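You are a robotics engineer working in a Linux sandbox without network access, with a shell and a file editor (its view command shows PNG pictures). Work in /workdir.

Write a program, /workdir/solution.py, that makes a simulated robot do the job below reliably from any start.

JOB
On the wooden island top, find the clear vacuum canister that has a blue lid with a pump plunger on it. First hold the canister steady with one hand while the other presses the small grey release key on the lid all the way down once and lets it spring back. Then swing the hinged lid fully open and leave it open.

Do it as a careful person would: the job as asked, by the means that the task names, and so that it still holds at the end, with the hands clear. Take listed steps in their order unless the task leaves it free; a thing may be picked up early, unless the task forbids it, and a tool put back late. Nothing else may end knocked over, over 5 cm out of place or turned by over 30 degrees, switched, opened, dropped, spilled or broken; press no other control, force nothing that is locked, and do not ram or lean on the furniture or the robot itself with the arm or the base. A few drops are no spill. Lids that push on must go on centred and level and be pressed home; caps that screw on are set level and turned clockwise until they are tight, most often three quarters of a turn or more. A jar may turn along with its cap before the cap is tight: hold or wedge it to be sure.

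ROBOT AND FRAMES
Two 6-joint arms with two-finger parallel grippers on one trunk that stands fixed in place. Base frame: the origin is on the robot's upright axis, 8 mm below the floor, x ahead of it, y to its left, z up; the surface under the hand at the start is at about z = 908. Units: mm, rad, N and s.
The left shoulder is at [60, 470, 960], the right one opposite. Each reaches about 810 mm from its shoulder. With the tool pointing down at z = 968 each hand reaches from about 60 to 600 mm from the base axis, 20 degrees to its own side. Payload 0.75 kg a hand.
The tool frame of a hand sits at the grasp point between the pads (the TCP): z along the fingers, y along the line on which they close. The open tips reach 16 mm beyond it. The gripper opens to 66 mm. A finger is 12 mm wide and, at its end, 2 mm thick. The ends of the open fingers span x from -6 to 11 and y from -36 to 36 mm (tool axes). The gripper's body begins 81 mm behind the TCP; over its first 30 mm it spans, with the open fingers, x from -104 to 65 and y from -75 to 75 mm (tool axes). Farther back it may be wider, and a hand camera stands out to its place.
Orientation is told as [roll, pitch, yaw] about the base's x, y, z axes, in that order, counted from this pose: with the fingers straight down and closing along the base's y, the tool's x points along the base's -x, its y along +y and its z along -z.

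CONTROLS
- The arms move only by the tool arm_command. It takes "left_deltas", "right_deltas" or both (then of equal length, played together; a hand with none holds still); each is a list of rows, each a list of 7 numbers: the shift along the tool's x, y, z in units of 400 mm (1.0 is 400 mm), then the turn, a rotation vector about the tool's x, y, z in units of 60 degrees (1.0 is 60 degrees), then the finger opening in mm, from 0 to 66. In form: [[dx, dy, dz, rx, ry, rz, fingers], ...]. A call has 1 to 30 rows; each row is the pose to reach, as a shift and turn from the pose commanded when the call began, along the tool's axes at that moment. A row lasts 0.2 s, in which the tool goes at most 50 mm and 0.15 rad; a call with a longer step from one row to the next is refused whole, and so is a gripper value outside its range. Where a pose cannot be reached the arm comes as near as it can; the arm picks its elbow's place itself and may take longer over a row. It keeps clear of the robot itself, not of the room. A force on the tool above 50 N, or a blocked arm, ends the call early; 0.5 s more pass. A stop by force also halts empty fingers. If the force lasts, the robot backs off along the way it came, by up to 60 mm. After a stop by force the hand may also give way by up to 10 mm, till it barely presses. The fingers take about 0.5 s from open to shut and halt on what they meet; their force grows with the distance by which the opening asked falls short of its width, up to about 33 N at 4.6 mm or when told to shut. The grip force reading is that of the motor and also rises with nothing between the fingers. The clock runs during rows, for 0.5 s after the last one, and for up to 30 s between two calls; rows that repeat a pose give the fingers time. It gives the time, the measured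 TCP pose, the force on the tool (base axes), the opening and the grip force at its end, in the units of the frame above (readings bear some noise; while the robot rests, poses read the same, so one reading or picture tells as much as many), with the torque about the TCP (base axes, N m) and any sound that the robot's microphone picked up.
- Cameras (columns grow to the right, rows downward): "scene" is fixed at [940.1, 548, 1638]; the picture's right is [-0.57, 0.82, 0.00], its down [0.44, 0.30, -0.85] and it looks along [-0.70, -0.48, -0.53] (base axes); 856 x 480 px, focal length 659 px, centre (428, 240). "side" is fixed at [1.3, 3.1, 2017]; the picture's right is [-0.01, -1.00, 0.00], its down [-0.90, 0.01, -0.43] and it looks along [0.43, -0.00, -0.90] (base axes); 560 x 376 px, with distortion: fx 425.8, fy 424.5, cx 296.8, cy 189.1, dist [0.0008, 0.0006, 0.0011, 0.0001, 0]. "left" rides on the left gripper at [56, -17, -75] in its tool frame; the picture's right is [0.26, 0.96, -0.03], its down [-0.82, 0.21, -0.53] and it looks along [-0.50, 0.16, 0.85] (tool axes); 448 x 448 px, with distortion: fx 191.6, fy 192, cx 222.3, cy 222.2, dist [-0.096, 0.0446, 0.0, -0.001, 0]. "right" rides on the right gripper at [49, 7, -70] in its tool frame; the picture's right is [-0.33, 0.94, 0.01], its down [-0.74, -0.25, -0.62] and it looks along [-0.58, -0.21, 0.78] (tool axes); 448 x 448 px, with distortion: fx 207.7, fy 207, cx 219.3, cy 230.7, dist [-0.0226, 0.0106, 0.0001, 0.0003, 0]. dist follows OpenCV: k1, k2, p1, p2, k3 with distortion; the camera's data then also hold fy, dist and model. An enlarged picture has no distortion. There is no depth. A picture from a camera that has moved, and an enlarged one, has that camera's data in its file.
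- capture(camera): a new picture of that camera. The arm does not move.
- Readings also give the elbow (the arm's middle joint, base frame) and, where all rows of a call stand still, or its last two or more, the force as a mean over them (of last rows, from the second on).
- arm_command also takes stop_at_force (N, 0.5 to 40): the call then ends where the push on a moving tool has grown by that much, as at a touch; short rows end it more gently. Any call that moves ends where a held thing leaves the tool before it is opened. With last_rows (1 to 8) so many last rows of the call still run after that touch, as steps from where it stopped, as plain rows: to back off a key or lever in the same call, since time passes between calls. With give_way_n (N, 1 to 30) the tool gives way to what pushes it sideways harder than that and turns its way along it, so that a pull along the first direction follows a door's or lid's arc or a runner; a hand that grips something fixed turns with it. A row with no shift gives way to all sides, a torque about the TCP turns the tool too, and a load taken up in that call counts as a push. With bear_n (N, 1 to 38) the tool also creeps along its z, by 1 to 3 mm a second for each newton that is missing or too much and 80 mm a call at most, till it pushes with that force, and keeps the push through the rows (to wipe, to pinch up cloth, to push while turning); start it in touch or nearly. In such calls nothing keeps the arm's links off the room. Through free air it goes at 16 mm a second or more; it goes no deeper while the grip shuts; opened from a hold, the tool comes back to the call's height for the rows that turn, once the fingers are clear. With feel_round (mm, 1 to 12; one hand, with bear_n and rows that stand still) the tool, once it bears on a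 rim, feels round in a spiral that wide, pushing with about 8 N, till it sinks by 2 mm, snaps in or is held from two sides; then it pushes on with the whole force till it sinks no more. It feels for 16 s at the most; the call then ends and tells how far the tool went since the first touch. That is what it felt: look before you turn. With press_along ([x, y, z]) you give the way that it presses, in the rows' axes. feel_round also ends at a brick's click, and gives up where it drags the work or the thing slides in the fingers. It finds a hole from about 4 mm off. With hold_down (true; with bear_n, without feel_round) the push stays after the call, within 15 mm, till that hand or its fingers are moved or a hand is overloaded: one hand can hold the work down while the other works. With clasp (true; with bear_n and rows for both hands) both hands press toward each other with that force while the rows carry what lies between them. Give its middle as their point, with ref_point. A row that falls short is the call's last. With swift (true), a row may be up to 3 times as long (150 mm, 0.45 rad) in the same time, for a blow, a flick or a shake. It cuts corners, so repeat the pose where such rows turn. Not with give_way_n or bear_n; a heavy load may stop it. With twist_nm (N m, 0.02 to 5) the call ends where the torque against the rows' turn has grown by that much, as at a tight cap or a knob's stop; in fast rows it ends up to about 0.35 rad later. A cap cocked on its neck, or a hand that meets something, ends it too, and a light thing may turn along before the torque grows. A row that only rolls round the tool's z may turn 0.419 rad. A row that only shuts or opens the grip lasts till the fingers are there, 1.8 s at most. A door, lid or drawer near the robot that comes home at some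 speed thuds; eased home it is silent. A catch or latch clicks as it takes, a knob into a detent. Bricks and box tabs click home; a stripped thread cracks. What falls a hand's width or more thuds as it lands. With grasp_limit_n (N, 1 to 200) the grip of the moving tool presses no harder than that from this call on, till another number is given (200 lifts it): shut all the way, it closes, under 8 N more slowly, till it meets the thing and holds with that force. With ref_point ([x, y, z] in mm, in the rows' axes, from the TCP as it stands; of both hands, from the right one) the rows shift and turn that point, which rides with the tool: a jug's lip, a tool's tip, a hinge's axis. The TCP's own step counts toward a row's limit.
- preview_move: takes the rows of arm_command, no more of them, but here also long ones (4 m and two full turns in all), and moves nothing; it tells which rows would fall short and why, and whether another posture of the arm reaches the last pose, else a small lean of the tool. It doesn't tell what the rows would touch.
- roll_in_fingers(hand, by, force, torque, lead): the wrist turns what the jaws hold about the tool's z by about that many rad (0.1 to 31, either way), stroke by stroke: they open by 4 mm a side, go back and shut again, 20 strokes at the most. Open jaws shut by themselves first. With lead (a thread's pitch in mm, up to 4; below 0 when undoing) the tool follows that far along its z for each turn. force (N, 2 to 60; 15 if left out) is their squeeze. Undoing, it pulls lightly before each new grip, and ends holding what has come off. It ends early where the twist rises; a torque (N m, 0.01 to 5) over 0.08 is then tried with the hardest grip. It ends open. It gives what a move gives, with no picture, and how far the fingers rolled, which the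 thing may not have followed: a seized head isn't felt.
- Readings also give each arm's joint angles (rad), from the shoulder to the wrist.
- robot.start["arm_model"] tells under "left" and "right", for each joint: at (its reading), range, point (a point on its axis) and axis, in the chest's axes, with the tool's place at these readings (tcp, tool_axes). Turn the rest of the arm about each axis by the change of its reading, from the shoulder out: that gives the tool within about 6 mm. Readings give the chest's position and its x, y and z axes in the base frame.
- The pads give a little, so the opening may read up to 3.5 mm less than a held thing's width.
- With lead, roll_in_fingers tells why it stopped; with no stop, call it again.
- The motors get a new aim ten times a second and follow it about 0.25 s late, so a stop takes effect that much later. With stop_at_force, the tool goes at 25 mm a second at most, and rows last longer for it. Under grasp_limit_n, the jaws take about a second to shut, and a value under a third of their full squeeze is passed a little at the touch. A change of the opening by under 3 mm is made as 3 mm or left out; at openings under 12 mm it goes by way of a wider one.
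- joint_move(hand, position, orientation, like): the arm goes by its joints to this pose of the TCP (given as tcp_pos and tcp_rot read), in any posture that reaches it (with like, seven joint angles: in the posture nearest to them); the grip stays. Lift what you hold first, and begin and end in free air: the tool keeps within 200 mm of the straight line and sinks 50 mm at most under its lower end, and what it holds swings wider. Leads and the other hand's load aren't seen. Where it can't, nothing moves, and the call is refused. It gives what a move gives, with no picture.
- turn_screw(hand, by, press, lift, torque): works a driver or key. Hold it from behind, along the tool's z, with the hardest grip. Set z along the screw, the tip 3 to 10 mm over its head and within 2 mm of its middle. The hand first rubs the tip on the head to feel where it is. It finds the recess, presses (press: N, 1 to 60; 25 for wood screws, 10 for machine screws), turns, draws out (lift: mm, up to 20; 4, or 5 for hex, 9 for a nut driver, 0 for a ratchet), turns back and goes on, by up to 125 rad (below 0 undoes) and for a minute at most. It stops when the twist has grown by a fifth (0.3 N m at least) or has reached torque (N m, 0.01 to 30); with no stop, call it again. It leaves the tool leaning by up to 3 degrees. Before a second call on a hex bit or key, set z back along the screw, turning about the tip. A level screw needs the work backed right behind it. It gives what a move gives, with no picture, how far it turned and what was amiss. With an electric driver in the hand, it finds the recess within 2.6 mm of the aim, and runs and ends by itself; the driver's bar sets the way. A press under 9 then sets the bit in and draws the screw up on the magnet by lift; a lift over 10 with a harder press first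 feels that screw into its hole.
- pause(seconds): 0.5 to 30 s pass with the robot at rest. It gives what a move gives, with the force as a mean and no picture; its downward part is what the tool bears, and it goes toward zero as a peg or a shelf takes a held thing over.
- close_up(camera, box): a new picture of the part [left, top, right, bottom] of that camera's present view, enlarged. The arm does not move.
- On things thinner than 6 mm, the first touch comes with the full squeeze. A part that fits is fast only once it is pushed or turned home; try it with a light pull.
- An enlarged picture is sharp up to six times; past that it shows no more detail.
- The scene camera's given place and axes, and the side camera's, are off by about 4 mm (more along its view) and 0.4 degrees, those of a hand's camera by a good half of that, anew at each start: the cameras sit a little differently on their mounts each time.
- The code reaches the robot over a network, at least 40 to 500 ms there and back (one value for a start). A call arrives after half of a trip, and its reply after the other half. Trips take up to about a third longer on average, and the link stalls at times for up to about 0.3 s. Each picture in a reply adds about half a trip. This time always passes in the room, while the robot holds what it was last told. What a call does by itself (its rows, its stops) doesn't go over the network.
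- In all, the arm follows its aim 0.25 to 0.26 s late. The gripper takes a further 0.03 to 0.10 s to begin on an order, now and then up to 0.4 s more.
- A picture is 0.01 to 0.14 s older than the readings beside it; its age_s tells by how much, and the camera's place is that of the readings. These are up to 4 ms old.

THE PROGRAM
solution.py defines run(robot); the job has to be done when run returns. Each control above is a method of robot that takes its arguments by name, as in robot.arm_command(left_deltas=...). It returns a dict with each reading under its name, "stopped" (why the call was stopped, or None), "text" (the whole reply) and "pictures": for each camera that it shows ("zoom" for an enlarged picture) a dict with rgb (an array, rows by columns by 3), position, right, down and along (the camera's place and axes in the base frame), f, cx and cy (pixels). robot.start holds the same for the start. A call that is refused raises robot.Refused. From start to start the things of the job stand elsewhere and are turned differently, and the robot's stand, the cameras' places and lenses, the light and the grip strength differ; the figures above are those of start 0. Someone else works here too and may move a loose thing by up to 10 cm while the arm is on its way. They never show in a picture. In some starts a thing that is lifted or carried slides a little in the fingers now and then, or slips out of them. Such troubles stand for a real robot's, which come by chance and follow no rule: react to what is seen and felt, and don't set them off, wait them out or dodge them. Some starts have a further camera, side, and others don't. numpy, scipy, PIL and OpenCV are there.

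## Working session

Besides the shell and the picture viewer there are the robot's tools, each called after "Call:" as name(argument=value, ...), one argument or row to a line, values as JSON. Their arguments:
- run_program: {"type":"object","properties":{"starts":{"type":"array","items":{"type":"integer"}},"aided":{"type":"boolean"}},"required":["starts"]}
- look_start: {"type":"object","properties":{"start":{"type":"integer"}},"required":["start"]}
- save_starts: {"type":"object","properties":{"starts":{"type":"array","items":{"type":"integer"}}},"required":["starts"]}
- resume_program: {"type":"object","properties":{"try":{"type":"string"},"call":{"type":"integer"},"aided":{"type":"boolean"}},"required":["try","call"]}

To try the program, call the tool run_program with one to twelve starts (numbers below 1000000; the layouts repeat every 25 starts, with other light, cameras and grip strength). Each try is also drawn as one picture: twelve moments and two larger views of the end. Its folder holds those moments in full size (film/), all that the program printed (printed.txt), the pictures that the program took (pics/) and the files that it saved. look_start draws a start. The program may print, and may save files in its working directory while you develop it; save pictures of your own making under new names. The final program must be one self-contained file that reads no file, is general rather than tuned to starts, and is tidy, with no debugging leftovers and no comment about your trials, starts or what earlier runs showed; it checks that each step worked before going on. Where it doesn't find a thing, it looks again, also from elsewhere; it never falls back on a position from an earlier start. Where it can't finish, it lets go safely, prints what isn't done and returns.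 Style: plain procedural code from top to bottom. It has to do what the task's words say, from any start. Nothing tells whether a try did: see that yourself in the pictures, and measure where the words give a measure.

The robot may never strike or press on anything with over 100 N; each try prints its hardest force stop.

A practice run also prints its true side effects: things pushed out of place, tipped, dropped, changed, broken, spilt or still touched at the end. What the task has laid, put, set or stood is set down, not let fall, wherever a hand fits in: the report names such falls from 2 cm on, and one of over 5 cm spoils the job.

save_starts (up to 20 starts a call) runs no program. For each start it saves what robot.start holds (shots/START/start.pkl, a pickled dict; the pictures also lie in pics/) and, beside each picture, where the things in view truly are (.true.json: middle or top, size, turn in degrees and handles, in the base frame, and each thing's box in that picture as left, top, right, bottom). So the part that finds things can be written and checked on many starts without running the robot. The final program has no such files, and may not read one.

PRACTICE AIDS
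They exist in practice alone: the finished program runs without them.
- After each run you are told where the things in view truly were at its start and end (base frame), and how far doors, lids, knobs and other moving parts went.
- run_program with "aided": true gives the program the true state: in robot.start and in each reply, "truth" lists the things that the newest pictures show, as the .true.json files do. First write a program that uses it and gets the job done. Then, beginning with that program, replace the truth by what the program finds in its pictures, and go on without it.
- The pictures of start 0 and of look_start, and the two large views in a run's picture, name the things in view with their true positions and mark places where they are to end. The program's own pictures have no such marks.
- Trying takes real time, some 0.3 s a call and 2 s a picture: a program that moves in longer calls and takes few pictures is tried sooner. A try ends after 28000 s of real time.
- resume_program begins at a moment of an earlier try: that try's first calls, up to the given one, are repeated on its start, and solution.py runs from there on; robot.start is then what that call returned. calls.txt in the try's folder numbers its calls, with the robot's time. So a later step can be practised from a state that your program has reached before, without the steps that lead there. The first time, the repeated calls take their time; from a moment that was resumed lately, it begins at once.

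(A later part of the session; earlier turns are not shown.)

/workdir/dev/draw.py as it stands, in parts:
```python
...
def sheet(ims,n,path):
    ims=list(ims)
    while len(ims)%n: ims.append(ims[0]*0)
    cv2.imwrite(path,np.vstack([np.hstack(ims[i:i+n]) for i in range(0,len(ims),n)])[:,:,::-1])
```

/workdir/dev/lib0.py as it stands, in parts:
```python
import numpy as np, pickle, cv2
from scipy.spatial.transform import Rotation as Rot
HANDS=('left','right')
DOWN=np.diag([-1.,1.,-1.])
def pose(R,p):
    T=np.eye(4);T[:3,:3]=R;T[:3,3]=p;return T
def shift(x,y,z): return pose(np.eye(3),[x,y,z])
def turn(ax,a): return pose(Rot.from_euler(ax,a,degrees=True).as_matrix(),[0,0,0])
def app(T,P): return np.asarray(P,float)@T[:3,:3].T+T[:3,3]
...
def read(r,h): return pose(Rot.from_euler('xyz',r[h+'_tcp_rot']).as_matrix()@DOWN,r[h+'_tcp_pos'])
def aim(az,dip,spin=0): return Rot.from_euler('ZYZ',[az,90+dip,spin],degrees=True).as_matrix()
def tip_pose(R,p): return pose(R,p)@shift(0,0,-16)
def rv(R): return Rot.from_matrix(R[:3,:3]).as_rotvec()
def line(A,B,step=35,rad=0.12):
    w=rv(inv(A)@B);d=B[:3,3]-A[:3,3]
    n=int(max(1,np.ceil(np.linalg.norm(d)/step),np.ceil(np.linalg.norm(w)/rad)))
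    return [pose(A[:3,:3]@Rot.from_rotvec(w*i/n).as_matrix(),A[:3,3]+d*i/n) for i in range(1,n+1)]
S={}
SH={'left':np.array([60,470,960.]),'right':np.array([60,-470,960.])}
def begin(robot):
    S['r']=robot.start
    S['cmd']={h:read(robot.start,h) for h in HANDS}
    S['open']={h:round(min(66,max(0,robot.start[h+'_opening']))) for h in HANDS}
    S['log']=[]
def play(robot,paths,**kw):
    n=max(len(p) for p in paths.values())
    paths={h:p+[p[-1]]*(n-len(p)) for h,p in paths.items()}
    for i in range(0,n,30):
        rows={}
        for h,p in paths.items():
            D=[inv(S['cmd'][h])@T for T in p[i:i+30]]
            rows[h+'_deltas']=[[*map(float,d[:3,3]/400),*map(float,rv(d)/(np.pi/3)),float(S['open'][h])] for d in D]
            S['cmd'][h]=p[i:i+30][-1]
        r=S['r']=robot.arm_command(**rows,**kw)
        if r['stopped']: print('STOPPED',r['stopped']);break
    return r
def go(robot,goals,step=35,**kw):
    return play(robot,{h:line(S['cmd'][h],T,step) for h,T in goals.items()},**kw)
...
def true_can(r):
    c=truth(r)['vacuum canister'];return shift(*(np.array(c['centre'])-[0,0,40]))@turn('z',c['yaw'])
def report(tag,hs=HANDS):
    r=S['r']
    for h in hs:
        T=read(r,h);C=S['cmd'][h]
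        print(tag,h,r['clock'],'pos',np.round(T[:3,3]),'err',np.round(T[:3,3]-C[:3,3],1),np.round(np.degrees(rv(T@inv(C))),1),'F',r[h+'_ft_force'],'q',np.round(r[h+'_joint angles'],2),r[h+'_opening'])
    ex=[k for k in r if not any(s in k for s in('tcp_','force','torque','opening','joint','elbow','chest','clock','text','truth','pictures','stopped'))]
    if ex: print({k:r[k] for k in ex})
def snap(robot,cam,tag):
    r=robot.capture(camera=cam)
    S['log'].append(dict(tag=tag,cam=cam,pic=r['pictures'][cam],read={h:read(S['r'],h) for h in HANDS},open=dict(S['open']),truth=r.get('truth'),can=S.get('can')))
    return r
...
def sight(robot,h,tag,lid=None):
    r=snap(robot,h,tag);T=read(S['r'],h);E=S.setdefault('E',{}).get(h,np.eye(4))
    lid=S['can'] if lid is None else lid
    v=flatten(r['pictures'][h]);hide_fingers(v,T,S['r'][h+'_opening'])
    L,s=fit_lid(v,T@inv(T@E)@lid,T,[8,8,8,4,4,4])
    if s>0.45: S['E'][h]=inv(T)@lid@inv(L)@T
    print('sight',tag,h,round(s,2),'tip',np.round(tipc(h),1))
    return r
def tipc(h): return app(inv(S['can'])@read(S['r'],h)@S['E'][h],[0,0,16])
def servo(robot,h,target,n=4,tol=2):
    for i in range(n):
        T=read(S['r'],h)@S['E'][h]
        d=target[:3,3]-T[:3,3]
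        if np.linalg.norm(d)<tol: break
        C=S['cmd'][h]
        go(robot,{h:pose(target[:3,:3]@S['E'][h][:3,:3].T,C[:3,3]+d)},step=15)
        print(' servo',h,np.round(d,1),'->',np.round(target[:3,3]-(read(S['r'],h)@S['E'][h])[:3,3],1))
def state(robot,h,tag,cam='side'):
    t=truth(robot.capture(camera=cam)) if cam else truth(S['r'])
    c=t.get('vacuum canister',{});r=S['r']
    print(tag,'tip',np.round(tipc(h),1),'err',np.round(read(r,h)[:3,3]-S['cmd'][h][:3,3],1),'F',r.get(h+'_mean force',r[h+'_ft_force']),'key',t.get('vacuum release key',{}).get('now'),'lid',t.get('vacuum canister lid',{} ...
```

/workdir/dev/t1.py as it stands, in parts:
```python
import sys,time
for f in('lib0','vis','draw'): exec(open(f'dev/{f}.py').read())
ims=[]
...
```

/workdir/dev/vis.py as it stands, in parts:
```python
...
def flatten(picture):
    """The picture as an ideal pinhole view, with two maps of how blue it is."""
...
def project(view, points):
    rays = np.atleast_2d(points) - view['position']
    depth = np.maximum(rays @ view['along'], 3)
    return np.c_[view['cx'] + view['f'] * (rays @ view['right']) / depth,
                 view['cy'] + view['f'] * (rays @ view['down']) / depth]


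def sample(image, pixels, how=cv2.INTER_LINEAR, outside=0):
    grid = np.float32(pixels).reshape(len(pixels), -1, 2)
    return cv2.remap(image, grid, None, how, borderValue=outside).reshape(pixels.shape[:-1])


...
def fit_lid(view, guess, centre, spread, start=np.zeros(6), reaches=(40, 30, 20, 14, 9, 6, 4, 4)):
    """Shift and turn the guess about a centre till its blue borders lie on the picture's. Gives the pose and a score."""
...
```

View /workdir/pics/h.png

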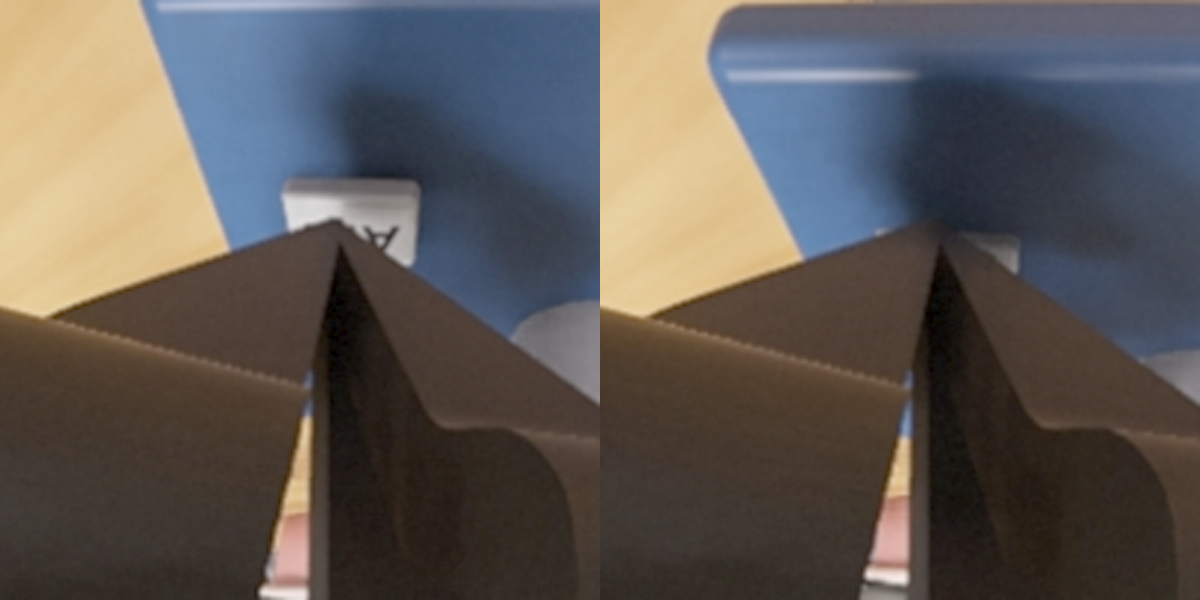

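```bash
cd /workdir; cat > dev/e3.py <<'E'
def run(robot):
    begin(robot)
    p=robot.start['pictures']['side'];h='left'
    c=np.array([340,-30,1230.])
    ray=c-p['position'];ray/=np.linalg.norm(ray)
    z=np.array([0,-1,0.]);z-=ray*(z@ray);z/=np.linalg.norm(z)
    out=[]
    for name,op in (('x',66),('x',0),('y',0)):
        if name=='x': R=np.c_[ray,np.cross(z,ray),z]
        else: R=np.c_[np.cross(ray,z),ray,z]
        r=robot.joint_move(hand=h,position=list(map(float,c+z*70)),orientation=list(map(float,Rot.from_matrix(R@DOWN).as_euler('xyz'))))
        r=robot.arm_command(left_deltas=[[0,0,0,0,0,0,op]]*3)
        T=read(r,h)
        u,v=project(p,app(T,[0,0,-90]))[0];w=100
        zz=robot.close_up(camera='side',box=[int(u-w),int(v-w*.67),int(u+w),int(v+w*.67)])
        out.append((name,op,T,zz['pictures']['zoom'],robot.capture(camera=h)['pictures'][h]))
    pickle.dump(out,open('hand.pkl','wb'))
    r=robot.arm_command(left_deltas=[[0,0,i*.1,0,0,0,0] for i in range(1,12)])
    print(r['stopped'],r['text'][:300]);report('short')
E
cat dev/lib0.py dev/vis.py dev/e3.py > solution.py
```

```text
(no output)
```

Call:
run_program(
  starts=[0],
  aided=true,
)

```text
start 0: the program ran to its end; ended at 11 s after 13 calls; force stops 0; side effects: vacuum box lid was not taken as far as it goes; picture: runs/006_start0/film.png
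truly, at the start (base frame, mm): vacuum canister middle [474.0, 55.0, 948.0], turned -157.0 degrees; vacuum release key middle [412.0, 73.0, 1003.0], slid to -0.0 (shut 0.0, open 3.0); vacuum canister lid middle [471.0, 61.0, 996.0], turned to -0.0 degrees (shut 0.0, open 100.0); kitchen scale tare button middle [543.0, -463.0, 927.0], slid to -0.0 (shut 0.0, open 2.0); green shaker lid middle [596.0, -209.0, 1099.0], turned -92.0 degrees; kitchen scale middle [631.0, -410.0, 917.0], turned -92.0 degrees; orange half middle [568.0, -694.0, 926.0], turned -92.0 degrees; island right drawer middle [455.0, -420.0, 765.0], slid to 0.0 (shut 0.0, open 300.0); green shaker bottle middle [596.0, -209.0, 990.0], turned -92.0 degrees; juice glass middle [676.0, -577.0, 951.0], turned -92.0 degrees
truly, at the end (base frame, mm): vacuum canister middle [474.0, 55.0, 948.0], turned -157.0 degrees; vacuum release key middle [412.0, 73.0, 1003.0], slid to -0.0 (shut 0.0, open 3.0); vacuum canister lid middle [471.0, 61.0, 996.0], turned to -0.0 degrees (shut 0.0, open 100.0); green shaker lid middle [596.0, -209.0, 1099.0], turned -92.0 degrees; vacuum pump plunger middle [474.0, 55.0, 1095.0], slid to -0.0 (shut 0.0, open 40.0); kitchen scale tare button middle [543.0, -463.0, 927.0], slid to -0.0 (shut 0.0, open 2.0); green shaker bottle middle [596.0, -209.0, 990.0], turned -92.0 degrees; powder scoop middle [555.0, -96.0, 916.0], turned -126.0 degrees; kitchen scale middle [631.0, -410.0, 917.0], turned -92.0 degrees; orange half middle [568.0, -694.0, 926.0], turned -92.0 degrees; protein tub lid middle [726.0, -228.0, 1023.0], turned -92.0 degrees; island right drawer middle [455.0, -420.0, 765.0], slid to 0.0 (shut 0.0, open 300.0); juice glass middle [676.0, -577.0,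 951.0], turned -92.0 degrees
truly, parts that move: vacuum release key slides from 0 (shut) to 3 (open) mm: -0 at the start, -0 to -0 on the way, -0 at the end; vacuum canister lid turns from 0 (shut) to 100 (open) degrees: -0 at the start, -0 to -0 on the way, -0 at the end; kitchen scale tare button slides from 0 (shut) to 2 (open) mm: -0 at the start, -0 to -0 on the way, -0 at the end; island right drawer slides from 0 (shut) to 300 (open) mm: 0 at the start, 0 to 0 on the way, 0 at the end; vacuum pump plunger slides from 0 (shut) to 40 (open) mm: -0 at the start, -0 to -0 on the way, -0 at the end
None clock: 11.4
left_tcp_pos: [342.6, -196.9, 1222.3]
left_tcp_rot: [-1.588, -0.393, -0.002]
left_ft_force: [-9.4, 10.9, 1.6]
left_wrist_torque: [-0.31, 0.03, 0.31]
left_opening: 0.0
left_gripper_force: 25.9
left_joint angles: [1.025, 0.89, 0.0, 0.283, 1.035, 0.661, 0.262]
left_elbow: [201.0, 239.0, 110
short left 0.0 pos [ 300.  471. 1157.] err [0. 0. 0.] [ 0. -0.  0.] F [0.2, -0.8, 0.6] q [-0.   -0.34  0.    1.59  0.    1.9  -0.  ] 65.9
short right 0.0 pos [ 300. -470. 1158.] err [0. 0. 0.] [ 0. -0. -0.] F [-1.1, -0.2, -1.3] q [-0.   -0.34  0.    1.59 -0.    1.9   0.  ] 65.9
{'arm_model': {'left': {'at': [-0.00332, -0.33667, 0.0, 1.58808, 0.00209, 1.8977, -0.00489], 'range': [[-3.05433, 3.05433], [-1.81514, 1.22173], [0.0, 0.0], [0.03491, 3.10669], [-3.05433, 3.05433], [-1.8326, 2.19911], [-3.05433, 3.05433]], 'point': [[60.0, 470.0, -48.0], [60.0, 470.0, 0.0], [60.0, 470.0, 0.0], [17.1, 469.9, 302.8], [207.0, 470.5, 365.6], [301.9, 470.8, 397.0], [301.1, 470.6, 292.3]], 'axis': [[0.0, 0.0, -1.0], [-0.0034, 1.0, 0.0], [0.0, 0.0, 0.0], [-0.0034, 1.0, 0.0], [-0.9494, -0.0032, -0.314], [-0.0027, 1.0, -0.002], [0.0075, 0.002, 1.0]], 'slides': [False, False, False, False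, False, False, False], 'tcp': [300.5, 470.4, 197.3], 'tool_axes': [[-1.0, 0.0015, 0.0067], [0.0015, 1.0, -0.002], [-0.0067, -0.002, -1.0]]}, 'right': {'at': [-0.00105, -0.33772, 0.0, 1.58738, -0.00157, 1.89874, -0.00017], 'range': [[-3.05433, 3.05433], [-1.81514, 1.22173], [0.0, 0.0], [0.03491, 3.10669], [-3.05433, 3.05433], [-1.8326, 2.19911], [-3.05433, 3.05433]], 'point': [[60.0, -470.0, -48.1], [60.0, -470.0, 0.0], [60.0, -470.0, 0.0], [16.8, -470.0, 302.8], [206.6, -470.2, 365.9], [301.5, -470.3, 397.5], [300.7, -470.4, 292.7]], 'axis': [[0.0, 0.0, 1.0], [0.0011, 1.0, 0.0], [0.0, 0.0, 0.0], [0.0011, 1.0, 0.0], [0.9489, -0.0011, 0.3156], [0.0016, 1.0, -0.0016], [-0.0069, -0.0015, -1.0]], 'slides': [False, False, False, False, False, False, False], 'tcp': [300.2, -470.6, 197.7], 'tool_axes': [[-1.0, 0.0022, 0.0061], [0.0022, 1.0, -0.0016], [-0.0061, -0.0015, -1.0]]}}}
```

```bash
cd /workdir; cat > dev/t2.py <<'E'
for f in('lib0','vis','draw'): exec(open(f'dev/{f}.py').read())
ims=[]
for name,op,T,p,hp in pickle.load(open('runs/006_start0/hand.pkl','rb')):
    k=2.6
    a,z=np.meshgrid(np.arange(-130,110,1/k),np.arange(-230,40,1/k))
    P=np.stack([a*0,a,z] if name=='x' else [a,a*0,z],-1)
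    uv=project(p,app(T,P.reshape(-1,3))).reshape(*a.shape,2).astype(np.float32)
    im=cv2.remap(p['rgb'],uv,None,cv2.INTER_CUBIC);im=(255*(im/255)**.6).astype(np.uint8)
    for g in range(-120,110,20):
        x=int((g+130)*k);cv2.line(im,(x,0),(x,2000),(255,0,0) if g==0 else (0,160,255),1);cv2.putText(im,str(g),(x,12),0,.4,(255,0,0))
    for g in range(-220,40,20):
        y=int((g+230)*k);cv2.line(im,(0,y),(2000,y),(255,0,0) if g==0 else (0,160,255),1);cv2.putText(im,str(g),(0,y),0,.4,(255,0,0))
    ims.append(im)
sheet(ims,3,'pics/h.png')
E
python3 dev/t2.py
```

```text
(no output)
```

View /workdir/pics/h.png

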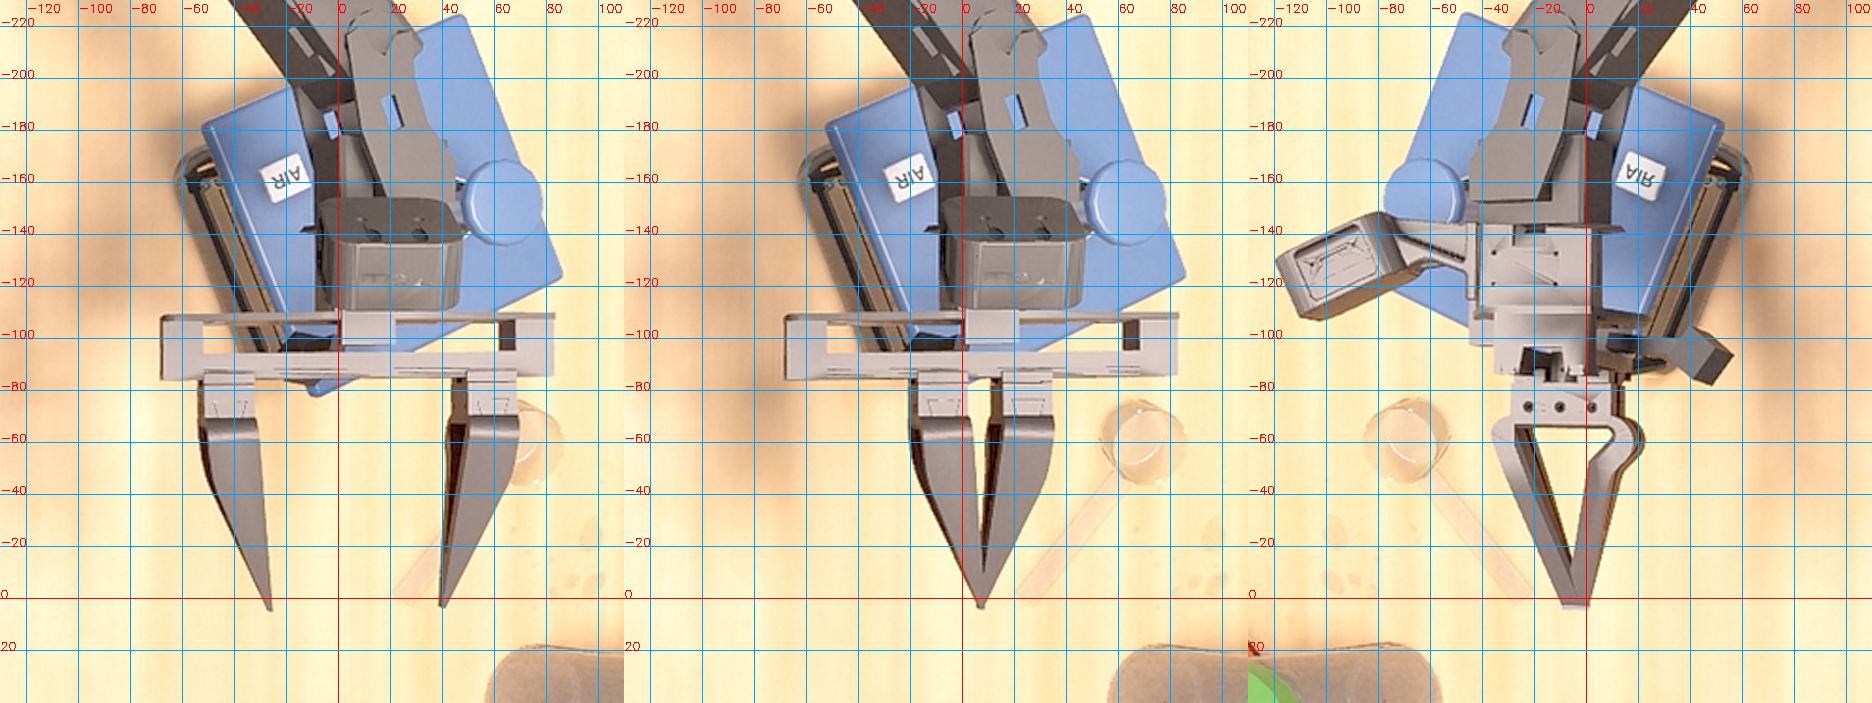

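```bash
cd /workdir; python3 - <<'E'
s=open('dev/lib0.py').read()
s=s.replace("""        if r['stopped']: print('STOPPED',r['stopped']);break""","""        ex=[k for k in r if not any(s in k for s in('tcp_','ft_force','mean force','gripper_force','torque','opening','joint','elbow','chest','clock','text','truth','pictures','stopped'))]
        if ex: print({k:r[k] for k in ex})
        if r['stopped']: print('STOPPED',r['stopped']);break""")
s=s.replace("""    ex=[k for k in r if not any(s in k for s in('tcp_','force','torque','opening','joint','elbow','chest','clock','text','truth','pictures','stopped'))]
    if ex: print({k:r[k] for k in ex})
""","")
s=s.replace("import numpy as np, pickle, cv2","import numpy as np, pickle, cv2\nnp.set_printoptions(suppress=True,linewidth=200)")
s=s.replace("shift(0,0,-16)","shift(-3,0,-16)").replace("[0,0,16]","[3,0,16]")
s+='''
def posture(h,T):
    w=app(T,[0,0,-199.7])-SH[h];d=np.linalg.norm(w)
    az=np.degrees(np.arctan2(w[1],w[0]))
    dip=np.degrees(np.arccos(np.clip((d*d+300**2-305.8**2)/(2*d*300),-1,1))-np.arcsin(w[2]/d))
    M=aim(az,dip).T@T[:3,:3]
    return d,Rot.from_matrix(M).as_euler('ZYZ',degrees=True)
'''
open('dev/lib0.py','w').write(s)
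E
cat > dev/e4.py <<'E'
def run(robot):
    begin(robot)
    C=S['can']=true_can(robot.start);yaw=np.degrees(np.arctan2(C[1,0],C[0,0]))
    pr='left' if -C[1,1]>0 else 'right'; h='right' if pr=='left' else 'left'
    cands=[]
    for sx in(-1,1):
        az=yaw+np.degrees(np.arctan2(-1,-sx));p=app(C,[sx*(75-19),65-19,55])
        T=tip_pose(aim(az,35),p);d,q=posture(h,T);cands.append((d,T,q))
    d,T,q=min(cands,key=lambda c:abs(c[2][0])+(c[0]>590)*500);print(d,q)
    F=pose(aim(np.degrees(np.arctan2(T[1,2],T[0,2])),0),T[:3,3])
    back=lambda b,u:shift(*(-F[:3,2]*b+[0,0,u]))@T
    go(robot,{h:back(70,90)@turn('y',20)});sight(robot,h,'far')
    servo(robot,h,back(40,0),2);sight(robot,h,'near')
    servo(robot,h,back(0,0),3);sight(robot,h,'in');state(robot,h,'in')
    S['open'][h]=0
    for lim in (3,6,12,25):
        r=play(robot,{h:[S['cmd'][h]]*10},grasp_limit_n=lim);print(lim,r[h+'_opening'],r[h+'_gripper_force']);state(robot,h,'shut',None)
        snap(robot,h,f'lim{lim}')
        if r[h+'_opening']<20: break
    pickle.dump(S['log'],open('log.pkl','wb'))
E
cat dev/lib0.py dev/vis.py dev/e4.py > solution.py
```

```text
(no output)
```

Call:
run_program(
  starts=[8,17,13],
  aided=true,
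)

```text
start 8: the program ran to its end; ended at 19 s after 11 calls; force stops 0; side effects: vacuum box lid was not taken as far as it goes; the hand isn't clear of vacuum box; picture: runs/007_start8/film.png
truly, at the start (base frame, mm): vacuum canister middle [474.0, -54.0, 933.0], turned 171.0 degrees; vacuum release key middle [431.0, -6.0, 988.0], slid to -0.0 (shut 0.0, open 3.0); vacuum canister lid middle [475.0, -48.0, 981.0], turned to -0.0 degrees (shut 0.0, open 100.0); green shaker lid middle [694.0, -409.0, 1084.0], turned -87.0 degrees; green shaker bottle middle [694.0, -409.0, 975.0], turned -87.0 degrees
truly, at the end (base frame, mm): vacuum canister middle [502.0, -35.0, 933.0], turned 170.0 degrees; vacuum release key middle [460.0, 14.0, 988.0], slid to -0.0 (shut 0.0, open 3.0); vacuum canister lid middle [503.0, -29.0, 981.0], turned to -0.0 degrees (shut 0.0, open 100.0); vacuum pump plunger middle [502.0, -35.0, 1080.0], slid to -0.0 (shut 0.0, open 40.0); island left drawer middle [538.0, -53.0, 750.0], slid to 0.0 (shut 0.0, open 300.0); powder scoop middle [684.0, -271.0, 900.0], turned -81.0 degrees; green shaker bottle middle [694.0, -409.0, 975.0], turned -87.0 degrees; green shaker lid middle [694.0, -409.0, 1084.0], turned -87.0 degrees
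truly, parts that move: vacuum release key slides from 0 (shut) to 3 (open) mm: -0 at the start, -0 to -0 on the way, -0 at the end; vacuum canister lid turns from 0 (shut) to 100 (open) degrees: -0 at the start, -0 to -0 on the way, -0 at the end; vacuum pump plunger slides from 0 (shut) to 40 (open) mm: -0 at the start, -0 to -0 on the way, -0 at the end; island left drawer slides from 0 (shut) to 300 (open) mm: 0 at the start, 0 to 0 on the way, 0 at the end
365.4494254493726 [-86.87701206  13.70787853  96.60401417]
sight far right 0.88 tip [108.2 106.  144.8]
 servo right [ 24.4  25.1 -93. ] -> [-2.5 -3.3 -5.7]
 servo right [-2.5 -3.3 -5.7] -> [ 0.5 -1.5 -0.4]
sight near right 0.14 tip [84.9 72.8 55.6]
 servo right [32.9 22.  -0.4] -> [3.6 3.2 5.6]
 servo right [3.6 3.2 5.6] -> [ 0.3 -1.3  0.9]
sight in right 0.15 tip [56.5 44.8 54.1]
in tip [56.5 44.8 54.1] err [-1.8 -2.3 -1.9] F [-9.0, -9.0, 2.4] key -0.0 lid -0.0 [474.0, -54.0, 933.0] 171.0 0
3 0.0 13.2
shut tip [56.4 44.  52.9] err [-1.6 -1.5 -3. ] F [-7.3, -7.91, 2.43] key -0.0 lid -0.0 [502.0, -35.0, 933.0] 170.0 0

start 17: the program ran to its end; ended at 20 s after 12 calls; force stops 0; side effects: vacuum box is still touched; vacuum box lid was not taken as far as it goes; picture: runs/007_start17/film.png
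truly, at the start (base frame, mm): vacuum canister middle [448.0, 14.0, 943.0], turned -5.0 degrees; vacuum release key middle [494.0, -31.0, 998.0], slid to -0.0 (shut 0.0, open 3.0); vacuum canister lid middle [447.0, 8.0, 991.0], turned to -0.0 degrees (shut 0.0, open 100.0); green shaker lid middle [605.0, -368.0, 1094.0], turned -83.0 degrees; green shaker bottle middle [605.0, -368.0, 985.0], turned -83.0 degrees; kitchen scale tare button middle [590.0, -626.0, 922.0], slid to -0.0 (shut 0.0, open 2.0)
truly, at the end (base frame, mm): vacuum canister middle [464.0, -16.0, 943.0], turned -3.0 degrees; vacuum release key middle [512.0, -58.0, 998.0], slid to -0.0 (shut 0.0, open 3.0); vacuum canister lid middle [464.0, -22.0, 991.0], turned to -0.0 degrees (shut 0.0, open 100.0); vacuum pump plunger middle [464.0, -16.0, 1090.0], slid to -0.0 (shut 0.0, open 40.0); island left drawer middle [428.0, -22.0, 760.0], slid to 0.0 (shut 0.0, open 300.0); green shaker lid middle [605.0, -368.0, 1094.0], turned -83.0 degrees; peach electrolytes pouch middle [721.0, 115.0, 1002.0], turned 179.0 degrees; powder scoop middle [587.0, -230.0, 911.0], turned -78.0 degrees; berry collagen pouch middle [719.0, 189.0, 1005.0], turned -179.0 degrees; vanilla protein pouch middle [747.0, 53.0, 1009.0], turned 179.0 degrees; green shaker bottle middle [605.0, -368.0, 985.0], turned -83.0 degrees; daily greens pouch middle [750.0, -13.0, 1007.0], turned 179.0 degrees; whey protein pouch middle [708.0, 255.0, 1005.0], turned -175.0 degrees; kitchen scale tare button middle [590.0, -626.0, 922.0], slid to -0.0 (shut 0.0, open 2.0); cocoa protein pouch middle [763.0, -87.0, 1008.0], turned 179.0 degrees
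truly, parts that move: vacuum release key slides from 0 (shut) to 3 (open) mm: -0 at the start, -0 to -0 on the way, -0 at the end; vacuum canister lid turns from 0 (shut) to 100 (open) degrees: -0 at the start, -0 to -0 on the way, -0 at the end; kitchen scale tare button slides from 0 (shut) to 2 (open) mm: -0 at the start, -0 to -0 on the way, -0 at the end; vacuum pump plunger slides from 0 (shut) to 40 (open) mm: -0 at the start, -0 to -0 on the way, -0 at the end; island left drawer slides from 0 (shut) to 300 (open) mm: 0 at the start, 0 to 0 on the way, 0 at the end
372.9173446701587 [ 12.78495922   1.78379921 -13.05533101]
sight far left 0.84 tip [-111.9  100.5  141.6]
 servo left [ 22.7 -24.5 -89.8] -> [-0.2  5.5 -7.2]
{'left hand out of reach, approached as far as the arm can': "row 1 (row 1: the arm can't take that pose from this posture; short by 7.0 mm and 0.0 rad)"}
 servo left [-0.2  5.5 -7.2] -> [-0.7  4.2 -5.8]
sight near left 0.16 tip [-83.1  70.4  60.8]
 servo left [ 25.  -26.5  -5.8] -> [ 1.1 -4.8  6. ]
 servo left [ 1.1 -4.8  6. ] -> [-1.4 -1.2  2.8]
 servo left [-1.4 -1.2  2.8] -> [-1.7 -1.2  2.5]
sight in left 0.22 tip [-54.5  47.5  52.3]
in tip [-54.5  47.5  52.3] err [ 1.8  1.3 -2.7] F [-9.2, 9.4, 0.2] key -0.0 lid -0.0 [449.0, 9.0, 943.0] -5.0 0
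STOPPED stopped in row 10 (left hand): the held thing left the tool; the commanded pose is now the measured one
3 0.4 1.0
shut tip [-56.4  43.4  54.5] err [-0.4 -2.6 -0.5] F [-6.3, 7.16, 0.63] key -0.0 lid -0.0 [464.0, -16.0, 943.0] -3.0 0

start 13: the program ran to its end; ended at 21 s after 14 calls; force stops 0; side effects: vacuum box lid was not taken as far as it goes; the hand isn't clear of vacuum box; picture: runs/007_start13/film.png
truly, at the start (base frame, mm): vacuum canister middle [449.0, -8.0, 934.0], turned 11.0 degrees; vacuum release key middle [506.0, -38.0, 989.0], slid to -0.0 (shut 0.0, open 3.0); vacuum canister lid middle [451.0, -14.0, 982.0], turned to -0.0 degrees (shut 0.0, open 100.0); kitchen scale tare button middle [619.0, -448.0, 913.0], slid to -0.0 (shut 0.0, open 2.0)
truly, at the end (base frame, mm): vacuum canister middle [478.0, -23.0, 934.0], turned 11.0 degrees; vacuum release key middle [535.0, -52.0, 989.0], slid to -0.0 (shut 0.0, open 3.0); vacuum canister lid middle [480.0, -29.0, 982.0], turned to -0.0 degrees (shut 0.0, open 100.0); vacuum pump plunger middle [478.0, -23.0, 1081.0], slid to -0.0 (shut 0.0, open 40.0); island left drawer middle [504.0, 167.0, 751.0], slid to 0.0 (shut 0.0, open 300.0); powder scoop middle [678.0, -37.0, 902.0], turned -45.0 degrees; green shaker bottle middle [653.0, -199.0, 976.0], turned -113.0 degrees; green shaker lid middle [653.0, -199.0, 1085.0], turned -113.0 degrees; kitchen scale tare button middle [619.0, -448.0, 913.0], slid to -0.0 (shut 0.0, open 2.0)
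truly, parts that move: vacuum release key slides from 0 (shut) to 3 (open) mm: -0 at the start, -0 to -0 on the way, -0 at the end; vacuum canister lid turns from 0 (shut) to 100 (open) degrees: -0 at the start, -0 to -0 on the way, -0 at the end; kitchen scale tare button slides from 0 (shut) to 2 (open) mm: -0 at the start, -0 to -0 on the way, -0 at the end; vacuum pump plunger slides from 0 (shut) to 40 (open) mm: -0 at the start, -0 to -0 on the way, -0 at the end; island left drawer slides from 0 (shut) to 300 (open) mm: 0 at the start, 0 to 0 on the way, 0 at the end
406.4928515717078 [ 74.98292117  23.84588037 -90.92998118]
sight far left 0.86 tip [-112.1  104.5  138. ]
 servo left [ 28.5 -21.9 -86.4] -> [-2.   3.6 -7.6]
 servo left [-2.   3.6 -7.6] -> [-0.   0.  -0.3]
sight near left 0.34 tip [-84.1  74.3  55.4]
 servo left [ 33.1 -22.4  -0.3] -> [ 4.6 -2.5  6.6]
 servo left [ 4.6 -2.5  6.6] -> [2.  2.3 2. ]
 servo left [2.  2.3 2. ] -> [1.6 2.9 1.8]
sight in left 0.33 tip [-58.2  43.6  53. ]
in tip [-58.2  43.6  53. ] err [-6.  -2.3 -6.2] F [-9.7, 8.2, -1.0] key -0.0 lid -0.0 [450.0, -9.0, 934.0] 11.0 0
STOPPED stopped in row 6 (left hand): the held thing left the tool; the commanded pose is now the measured one
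3 37.7 2.2
shut tip [-55.3  45.   52.8] err [-3.4 -0.4 -6.4] F [-5.64, 5.08, 0.23] key -0.0 lid -0.0 [463.0, -12.0, 934.0] 10.0 0
STOPPED stopped in row 2 (left hand): the held thing left the tool; the commanded pose is now the measured one
6 12.8 1.7
shut tip [-56.5  44.4  53.2] err [-4.4 -1.2 -6. ] F [-1.51, 1.16, 0.37] key -0.0 lid -0.0 [473.0, -19.0, 934.0] 11.0 0
```

```bash
cd /workdir; cat > dev/find.py <<'E'


TABLE_ABOUT = 905


def blue_squares(view):
    """The likeliest places and turns of a lid-sized blue square over the work top."""
    cell = 5
    grid = np.stack(np.meshgrid(np.arange(150, 850, cell), np.arange(-550, 550, cell), [TABLE_ABOUT + 88]), -1)[:, :, 0]
    plan = sample(view['blue'] * view['seen'], project(view, grid.reshape(-1, 3)).reshape(*grid.shape[:2], 2))
    across, ahead = np.mgrid[-135:136:cell, -135:136:cell]
    yaws = np.arange(0, 90, 7.5)
    matches = []
    for c, s in zip(np.cos(np.radians(yaws)), np.sin(np.radians(yaws))):
        size = np.maximum(np.abs(c * ahead + s * across), np.abs(c * across - s * ahead))
        inside, around = size < 73, (size > 78) & (size < 98)
        matches.append(cv2.filter2D(plan, -1, inside / inside.sum() - around / around.sum()))
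    match, turns = np.max(matches, 0), np.argmax(matches, 0)
    found = []
    while len(found) < 3 and match.max() > 0.3:
        best = np.unravel_index(match.argmax(), match.shape)
        found.append(shift(*grid[best][:2], TABLE_ABOUT) @ turn('z', yaws[turns[best]]))
        match[np.linalg.norm(grid - grid[best], axis=2) < 120] = 0
    return found


def fit_square(view, square, centre, spread):
    """The best fit of the shut lid to a blue square, whichever way round it stands."""
    guesses = [square @ turn('z', quarter) @ shift(0, 7, 0) for quarter in (0, 90, 180, 270)]
    fits = [fit_lid(view, guess, centre, spread) for guess in guesses]
    DBG[:]=[round(f[1],2) for f in fits]
    return max(fits, key=lambda fit: fit[1])
E
cat > dev/t3.py <<'E'
import json,glob
DBG=[]
for f in('lib0','vis','draw','find'): exec(open(f'dev/{f}.py').read())
for i in range(40):
    s=pickle.load(open(f'shots/{i}/start.pkl','rb'))
    c=[t for t in json.load(open(f'shots/{i}/pics/000_side.true.json'))['things'] if t['name']=='vacuum canister'][0]
    o=[]
    for cam in('scene','side'):
        v=flatten(s['pictures'][cam]);sq=blue_squares(v)
        res=[]
        for q in sq:
            u,w=project(v,app(q,[0,0,110]))[0];k=2.
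            z=dict(v,dist=None,f=v['f']*k,cx=(v['cx']-u)*k+240,cy=(v['cy']-w)*k+240,rgb=cv2.warpAffine(v['rgb'],np.array([[k,0,240-k*u],[0,k,240-k*w]]),(480,480)))
            L,sc=fit_square(flatten(z),q,q@shift(0,0,90),[20,20,20,.4,.4,10]);res.append((sc,L,sorted(DBG)))
        res.sort(key=lambda r:-r[0]);sc,L,d=res[0]
        yaw=np.degrees(np.arctan2(L[1,0],L[0,0]))
        o.append(f"{cam} {sc:.2f}/{d[-2]:.2f} others {[round(float(r[0]),2) for r in res[1:]]} d {np.round(L[:3,3]+[0,0,40]-c['centre'])} yaw {(yaw-c['yaw']+180)%360-180:.1f}")
    print(i,*o,sep=' | ')
E
time python3 dev/t3.py
```

```text
0 | scene 0.85/0.57 others [] d [ 6. -4.  6.] yaw -0.1 | side 0.97/0.54 others [0.1] d [-7.  4.  2.] yaw 0.3
1 | scene 0.83/0.52 others [] d [13. -5. 17.] yaw 0.6 | side 0.52/0.33 others [0.07] d [-5. -0. 18.] yaw 0.4
2 | scene 0.90/0.61 others [0.18] d [  1. -13.  -3.] yaw -0.4 | side 0.97/0.58 others [0.06] d [-4.  2. 12.] yaw -0.5
3 | scene 0.95/0.52 others [] d [4. 5. 2.] yaw -0.6 | side 0.91/0.53 others [] d [-2.  1. 13.] yaw -0.7
4 | scene 0.98/0.62 others [0.15, 0.08] d [-5. -0.  6.] yaw 0.3 | side 0.98/0.52 others [] d [ 1.  5. 14.] yaw 0.3
5 | scene 0.97/0.58 others [] d [10. -0.  2.] yaw 0.8 | side 0.97/0.59 others [] d [-3.  3. 13.] yaw 0.5
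6 | scene 0.95/0.51 others [] d [ 8. -1.  9.] yaw -0.2 | side 0.95/0.59 others [] d [-3. -0. 17.] yaw -0.1
7 | scene 0.97/0.51 others [] d [ 3. 12. 13.] yaw -1.0 | side 0.94/0.62 others [] d [-7.  0. 20.] yaw -0.4
8 | scene 0.61/0.32 others [] d [-0. -1.  7.] yaw -0.4 | side 0.66/0.38 others [] d [-4.  7. 13.] yaw -0.5
9 | scene 0.92/0.48 others [0.15, 0.07] d [-6. -6.  9.] yaw -0.3 | side 0.97/0.57 others [] d [-9.  0. 11.] yaw 0.4
10 | scene 0.88/0.57 others [] d [10. 10. -0.] yaw 0.5 | side 0.95/0.59 others [] d [-7. -1. 13.] yaw 0.4
11 | scene 0.99/0.51 others [0.08] d [-2.  1. -6.] yaw -0.5 | side 0.88/0.50 others [] d [-9.  6. 16.] yaw -0.2
12 | scene 0.84/0.61 others [0.1] d [  3. -14.   6.] yaw 0.1 | side 0.97/0.58 others [0.07] d [-5. -5. 16.] yaw -0.6
13 | scene 0.71/0.53 others [] d [ 2. -2.  1.] yaw -1.1 | side 0.94/0.53 others [0.1] d [-8. -3. 14.] yaw -0.6
14 | scene 0.73/0.63 others [] d [ 6. -3. 11.] yaw 0.7 | side 0.95/0.58 others [0.05] d [-3. -6. 26.] yaw 0.3
15 | scene 0.93/0.50 others [0.18, 0.12] d [-4.  2.  2.] yaw -0.2 | side 0.93/0.55 others [0.07, 0.06] d [-2. -1.  7.] yaw -0.3
16 | scene 0.97/0.59 others [0.22] d [-8. -7.  4.] yaw 1.0 | side 0.98/0.53 others [0.09] d [-5. -4.  8.] yaw 0.6
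17 | scene 0.88/0.48 others [0.25] d [ 3. -5.  5.] yaw -0.3 | side 0.99/0.56 others [0.08] d [-5.  6. 13.] yaw -0.2
18 | scene 0.85/0.53 others [] d [-5. -7.  9.] yaw -0.4 | side 0.92/0.56 others [0.1, 0.08] d [-8. -5. 17.] yaw -0.1
19 | scene 0.89/0.60 others [] d [-11.  10.  16.] yaw 0.5 | side 0.95/0.66 others [] d [-6.  2. 11.] yaw -0.1
20 | scene 0.91/0.52 others [] d [2. 2. 0.] yaw -0.7 | side 0.95/0.59 others [0.09, 0.05] d [ 0. -2. 17.] yaw -0.2
21 | scene 0.94/0.57 others [0.1] d [-1.  1.  3.] yaw 0.3 | side 0.85/0.57 others [0.04] d [ 0. -3.  8.] yaw -0.3
22 | scene 0.87/0.50 others [0.17] d [-2. -1.  1.] yaw 0.2 | side 0.84/0.55 others [] d [ 0. 10. 20.] yaw 0.0
23 | scene 0.86/0.47 others [] d [-8.  1. 15.] yaw 0.3 | side 0.97/0.62 others [] d [ 1.  3. 18.] yaw 0.4
24 | scene 0.94/0.51 others [0.15, 0.14] d [-0.  3. 10.] yaw 0.9 | side 0.87/0.59 others [] d [-7.  2. 17.] yaw 0.1
25 | scene 0.94/0.49 others [] d [-0. -1.  4.] yaw 0.1 | side 0.98/0.54 others [0.1] d [-8. -1. 16.] yaw 0.0
26 | scene 0.87/0.47 others [] d [-3.  4. 10.] yaw -0.0 | side 0.97/0.58 others [0.09] d [-9.  0. 14.] yaw 0.4
27 | scene 0.97/0.50 others [0.0] d [ 3.  9. 20.] yaw -0.3 | side 0.92/0.60 others [] d [-4.  2. 20.] yaw -0.2
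28 | scene 0.92/0.52 others [] d [ 1.  4. 10.] yaw -0.7 | side 0.98/0.58 others [] d [-5.  0. 13.] yaw -0.9
29 | scene 0.95/0.54 others [] d [ 3. -7. 16.] yaw 0.5 | side 0.66/0.55 others [] d [-1.  2. 18.] yaw 0.2
30 | scene 0.95/0.55 others [0.03] d [ 6. -1.  4.] yaw 0.2 | side 0.57/0.36 others [0.09] d [-4. -3. 17.] yaw 0.4
31 | scene 0.98/0.54 others [] d [-5.  0.  1.] yaw -0.2 | side 0.97/0.53 others [] d [-3. -5. 11.] yaw -0.2
32 | scene 0.85/0.49 others [] d [-0.  2. 15.] yaw -0.5 | side 0.97/0.52 others [] d [-8.  6. 13.] yaw -0.7
33 | scene 0.80/0.47 others [] d [ 8. -6. 16.] yaw -0.3 | side 0.95/0.58 others [] d [-5. -4. 20.] yaw -0.4
34 | scene 0.88/0.52 others [] d [10. -4. 12.] yaw 0.9 | side 0.94/0.58 others [] d [-4.  3. 16.] yaw 0.3
35 | scene 0.94/0.61 others [0.17] d [ 3. -1.  4.] yaw 0.7 | side 0.97/0.54 others [0.07] d [-5.  3. 15.] yaw 0.2
36 | scene 0.91/0.64 others [] d [-5. -9. 12.] yaw -0.2 | side 0.97/0.60 others [] d [-4. -2. 22.] yaw -0.5Traceback (most recent call last):
  File "/workdir/dev/t3.py", line 15, in <module>
    res.sort(key=lambda r:-r[0]);sc,L,d=res[0]
                                        ~~~^^^
IndexError: list index out of range

real	0m12.096s
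user	0m11.554s
sys	0m0.398s
```

```bash
cd /workdir; cat > dev/t4.py <<'E'
for f in('lib0','vis','draw','find'): exec(open(f'dev/{f}.py').read())
ims=[]
for i,c in ((37,'scene'),(37,'side'),(8,'scene'),(14,'scene'),(1,'side'),(30,'side')):
    v=flatten(pickle.load(open(f'shots/{i}/start.pkl','rb'))['pictures'][c])
    ims+=[cv2.resize(v['rgb'],(480,290)),cv2.resize(np.uint8(v['blue'][...,None]*[255,255,255]),(480,290))]
sheet(ims,4,'pics/h.png')
E
python3 dev/t4.py
```

```text
(no output)
```

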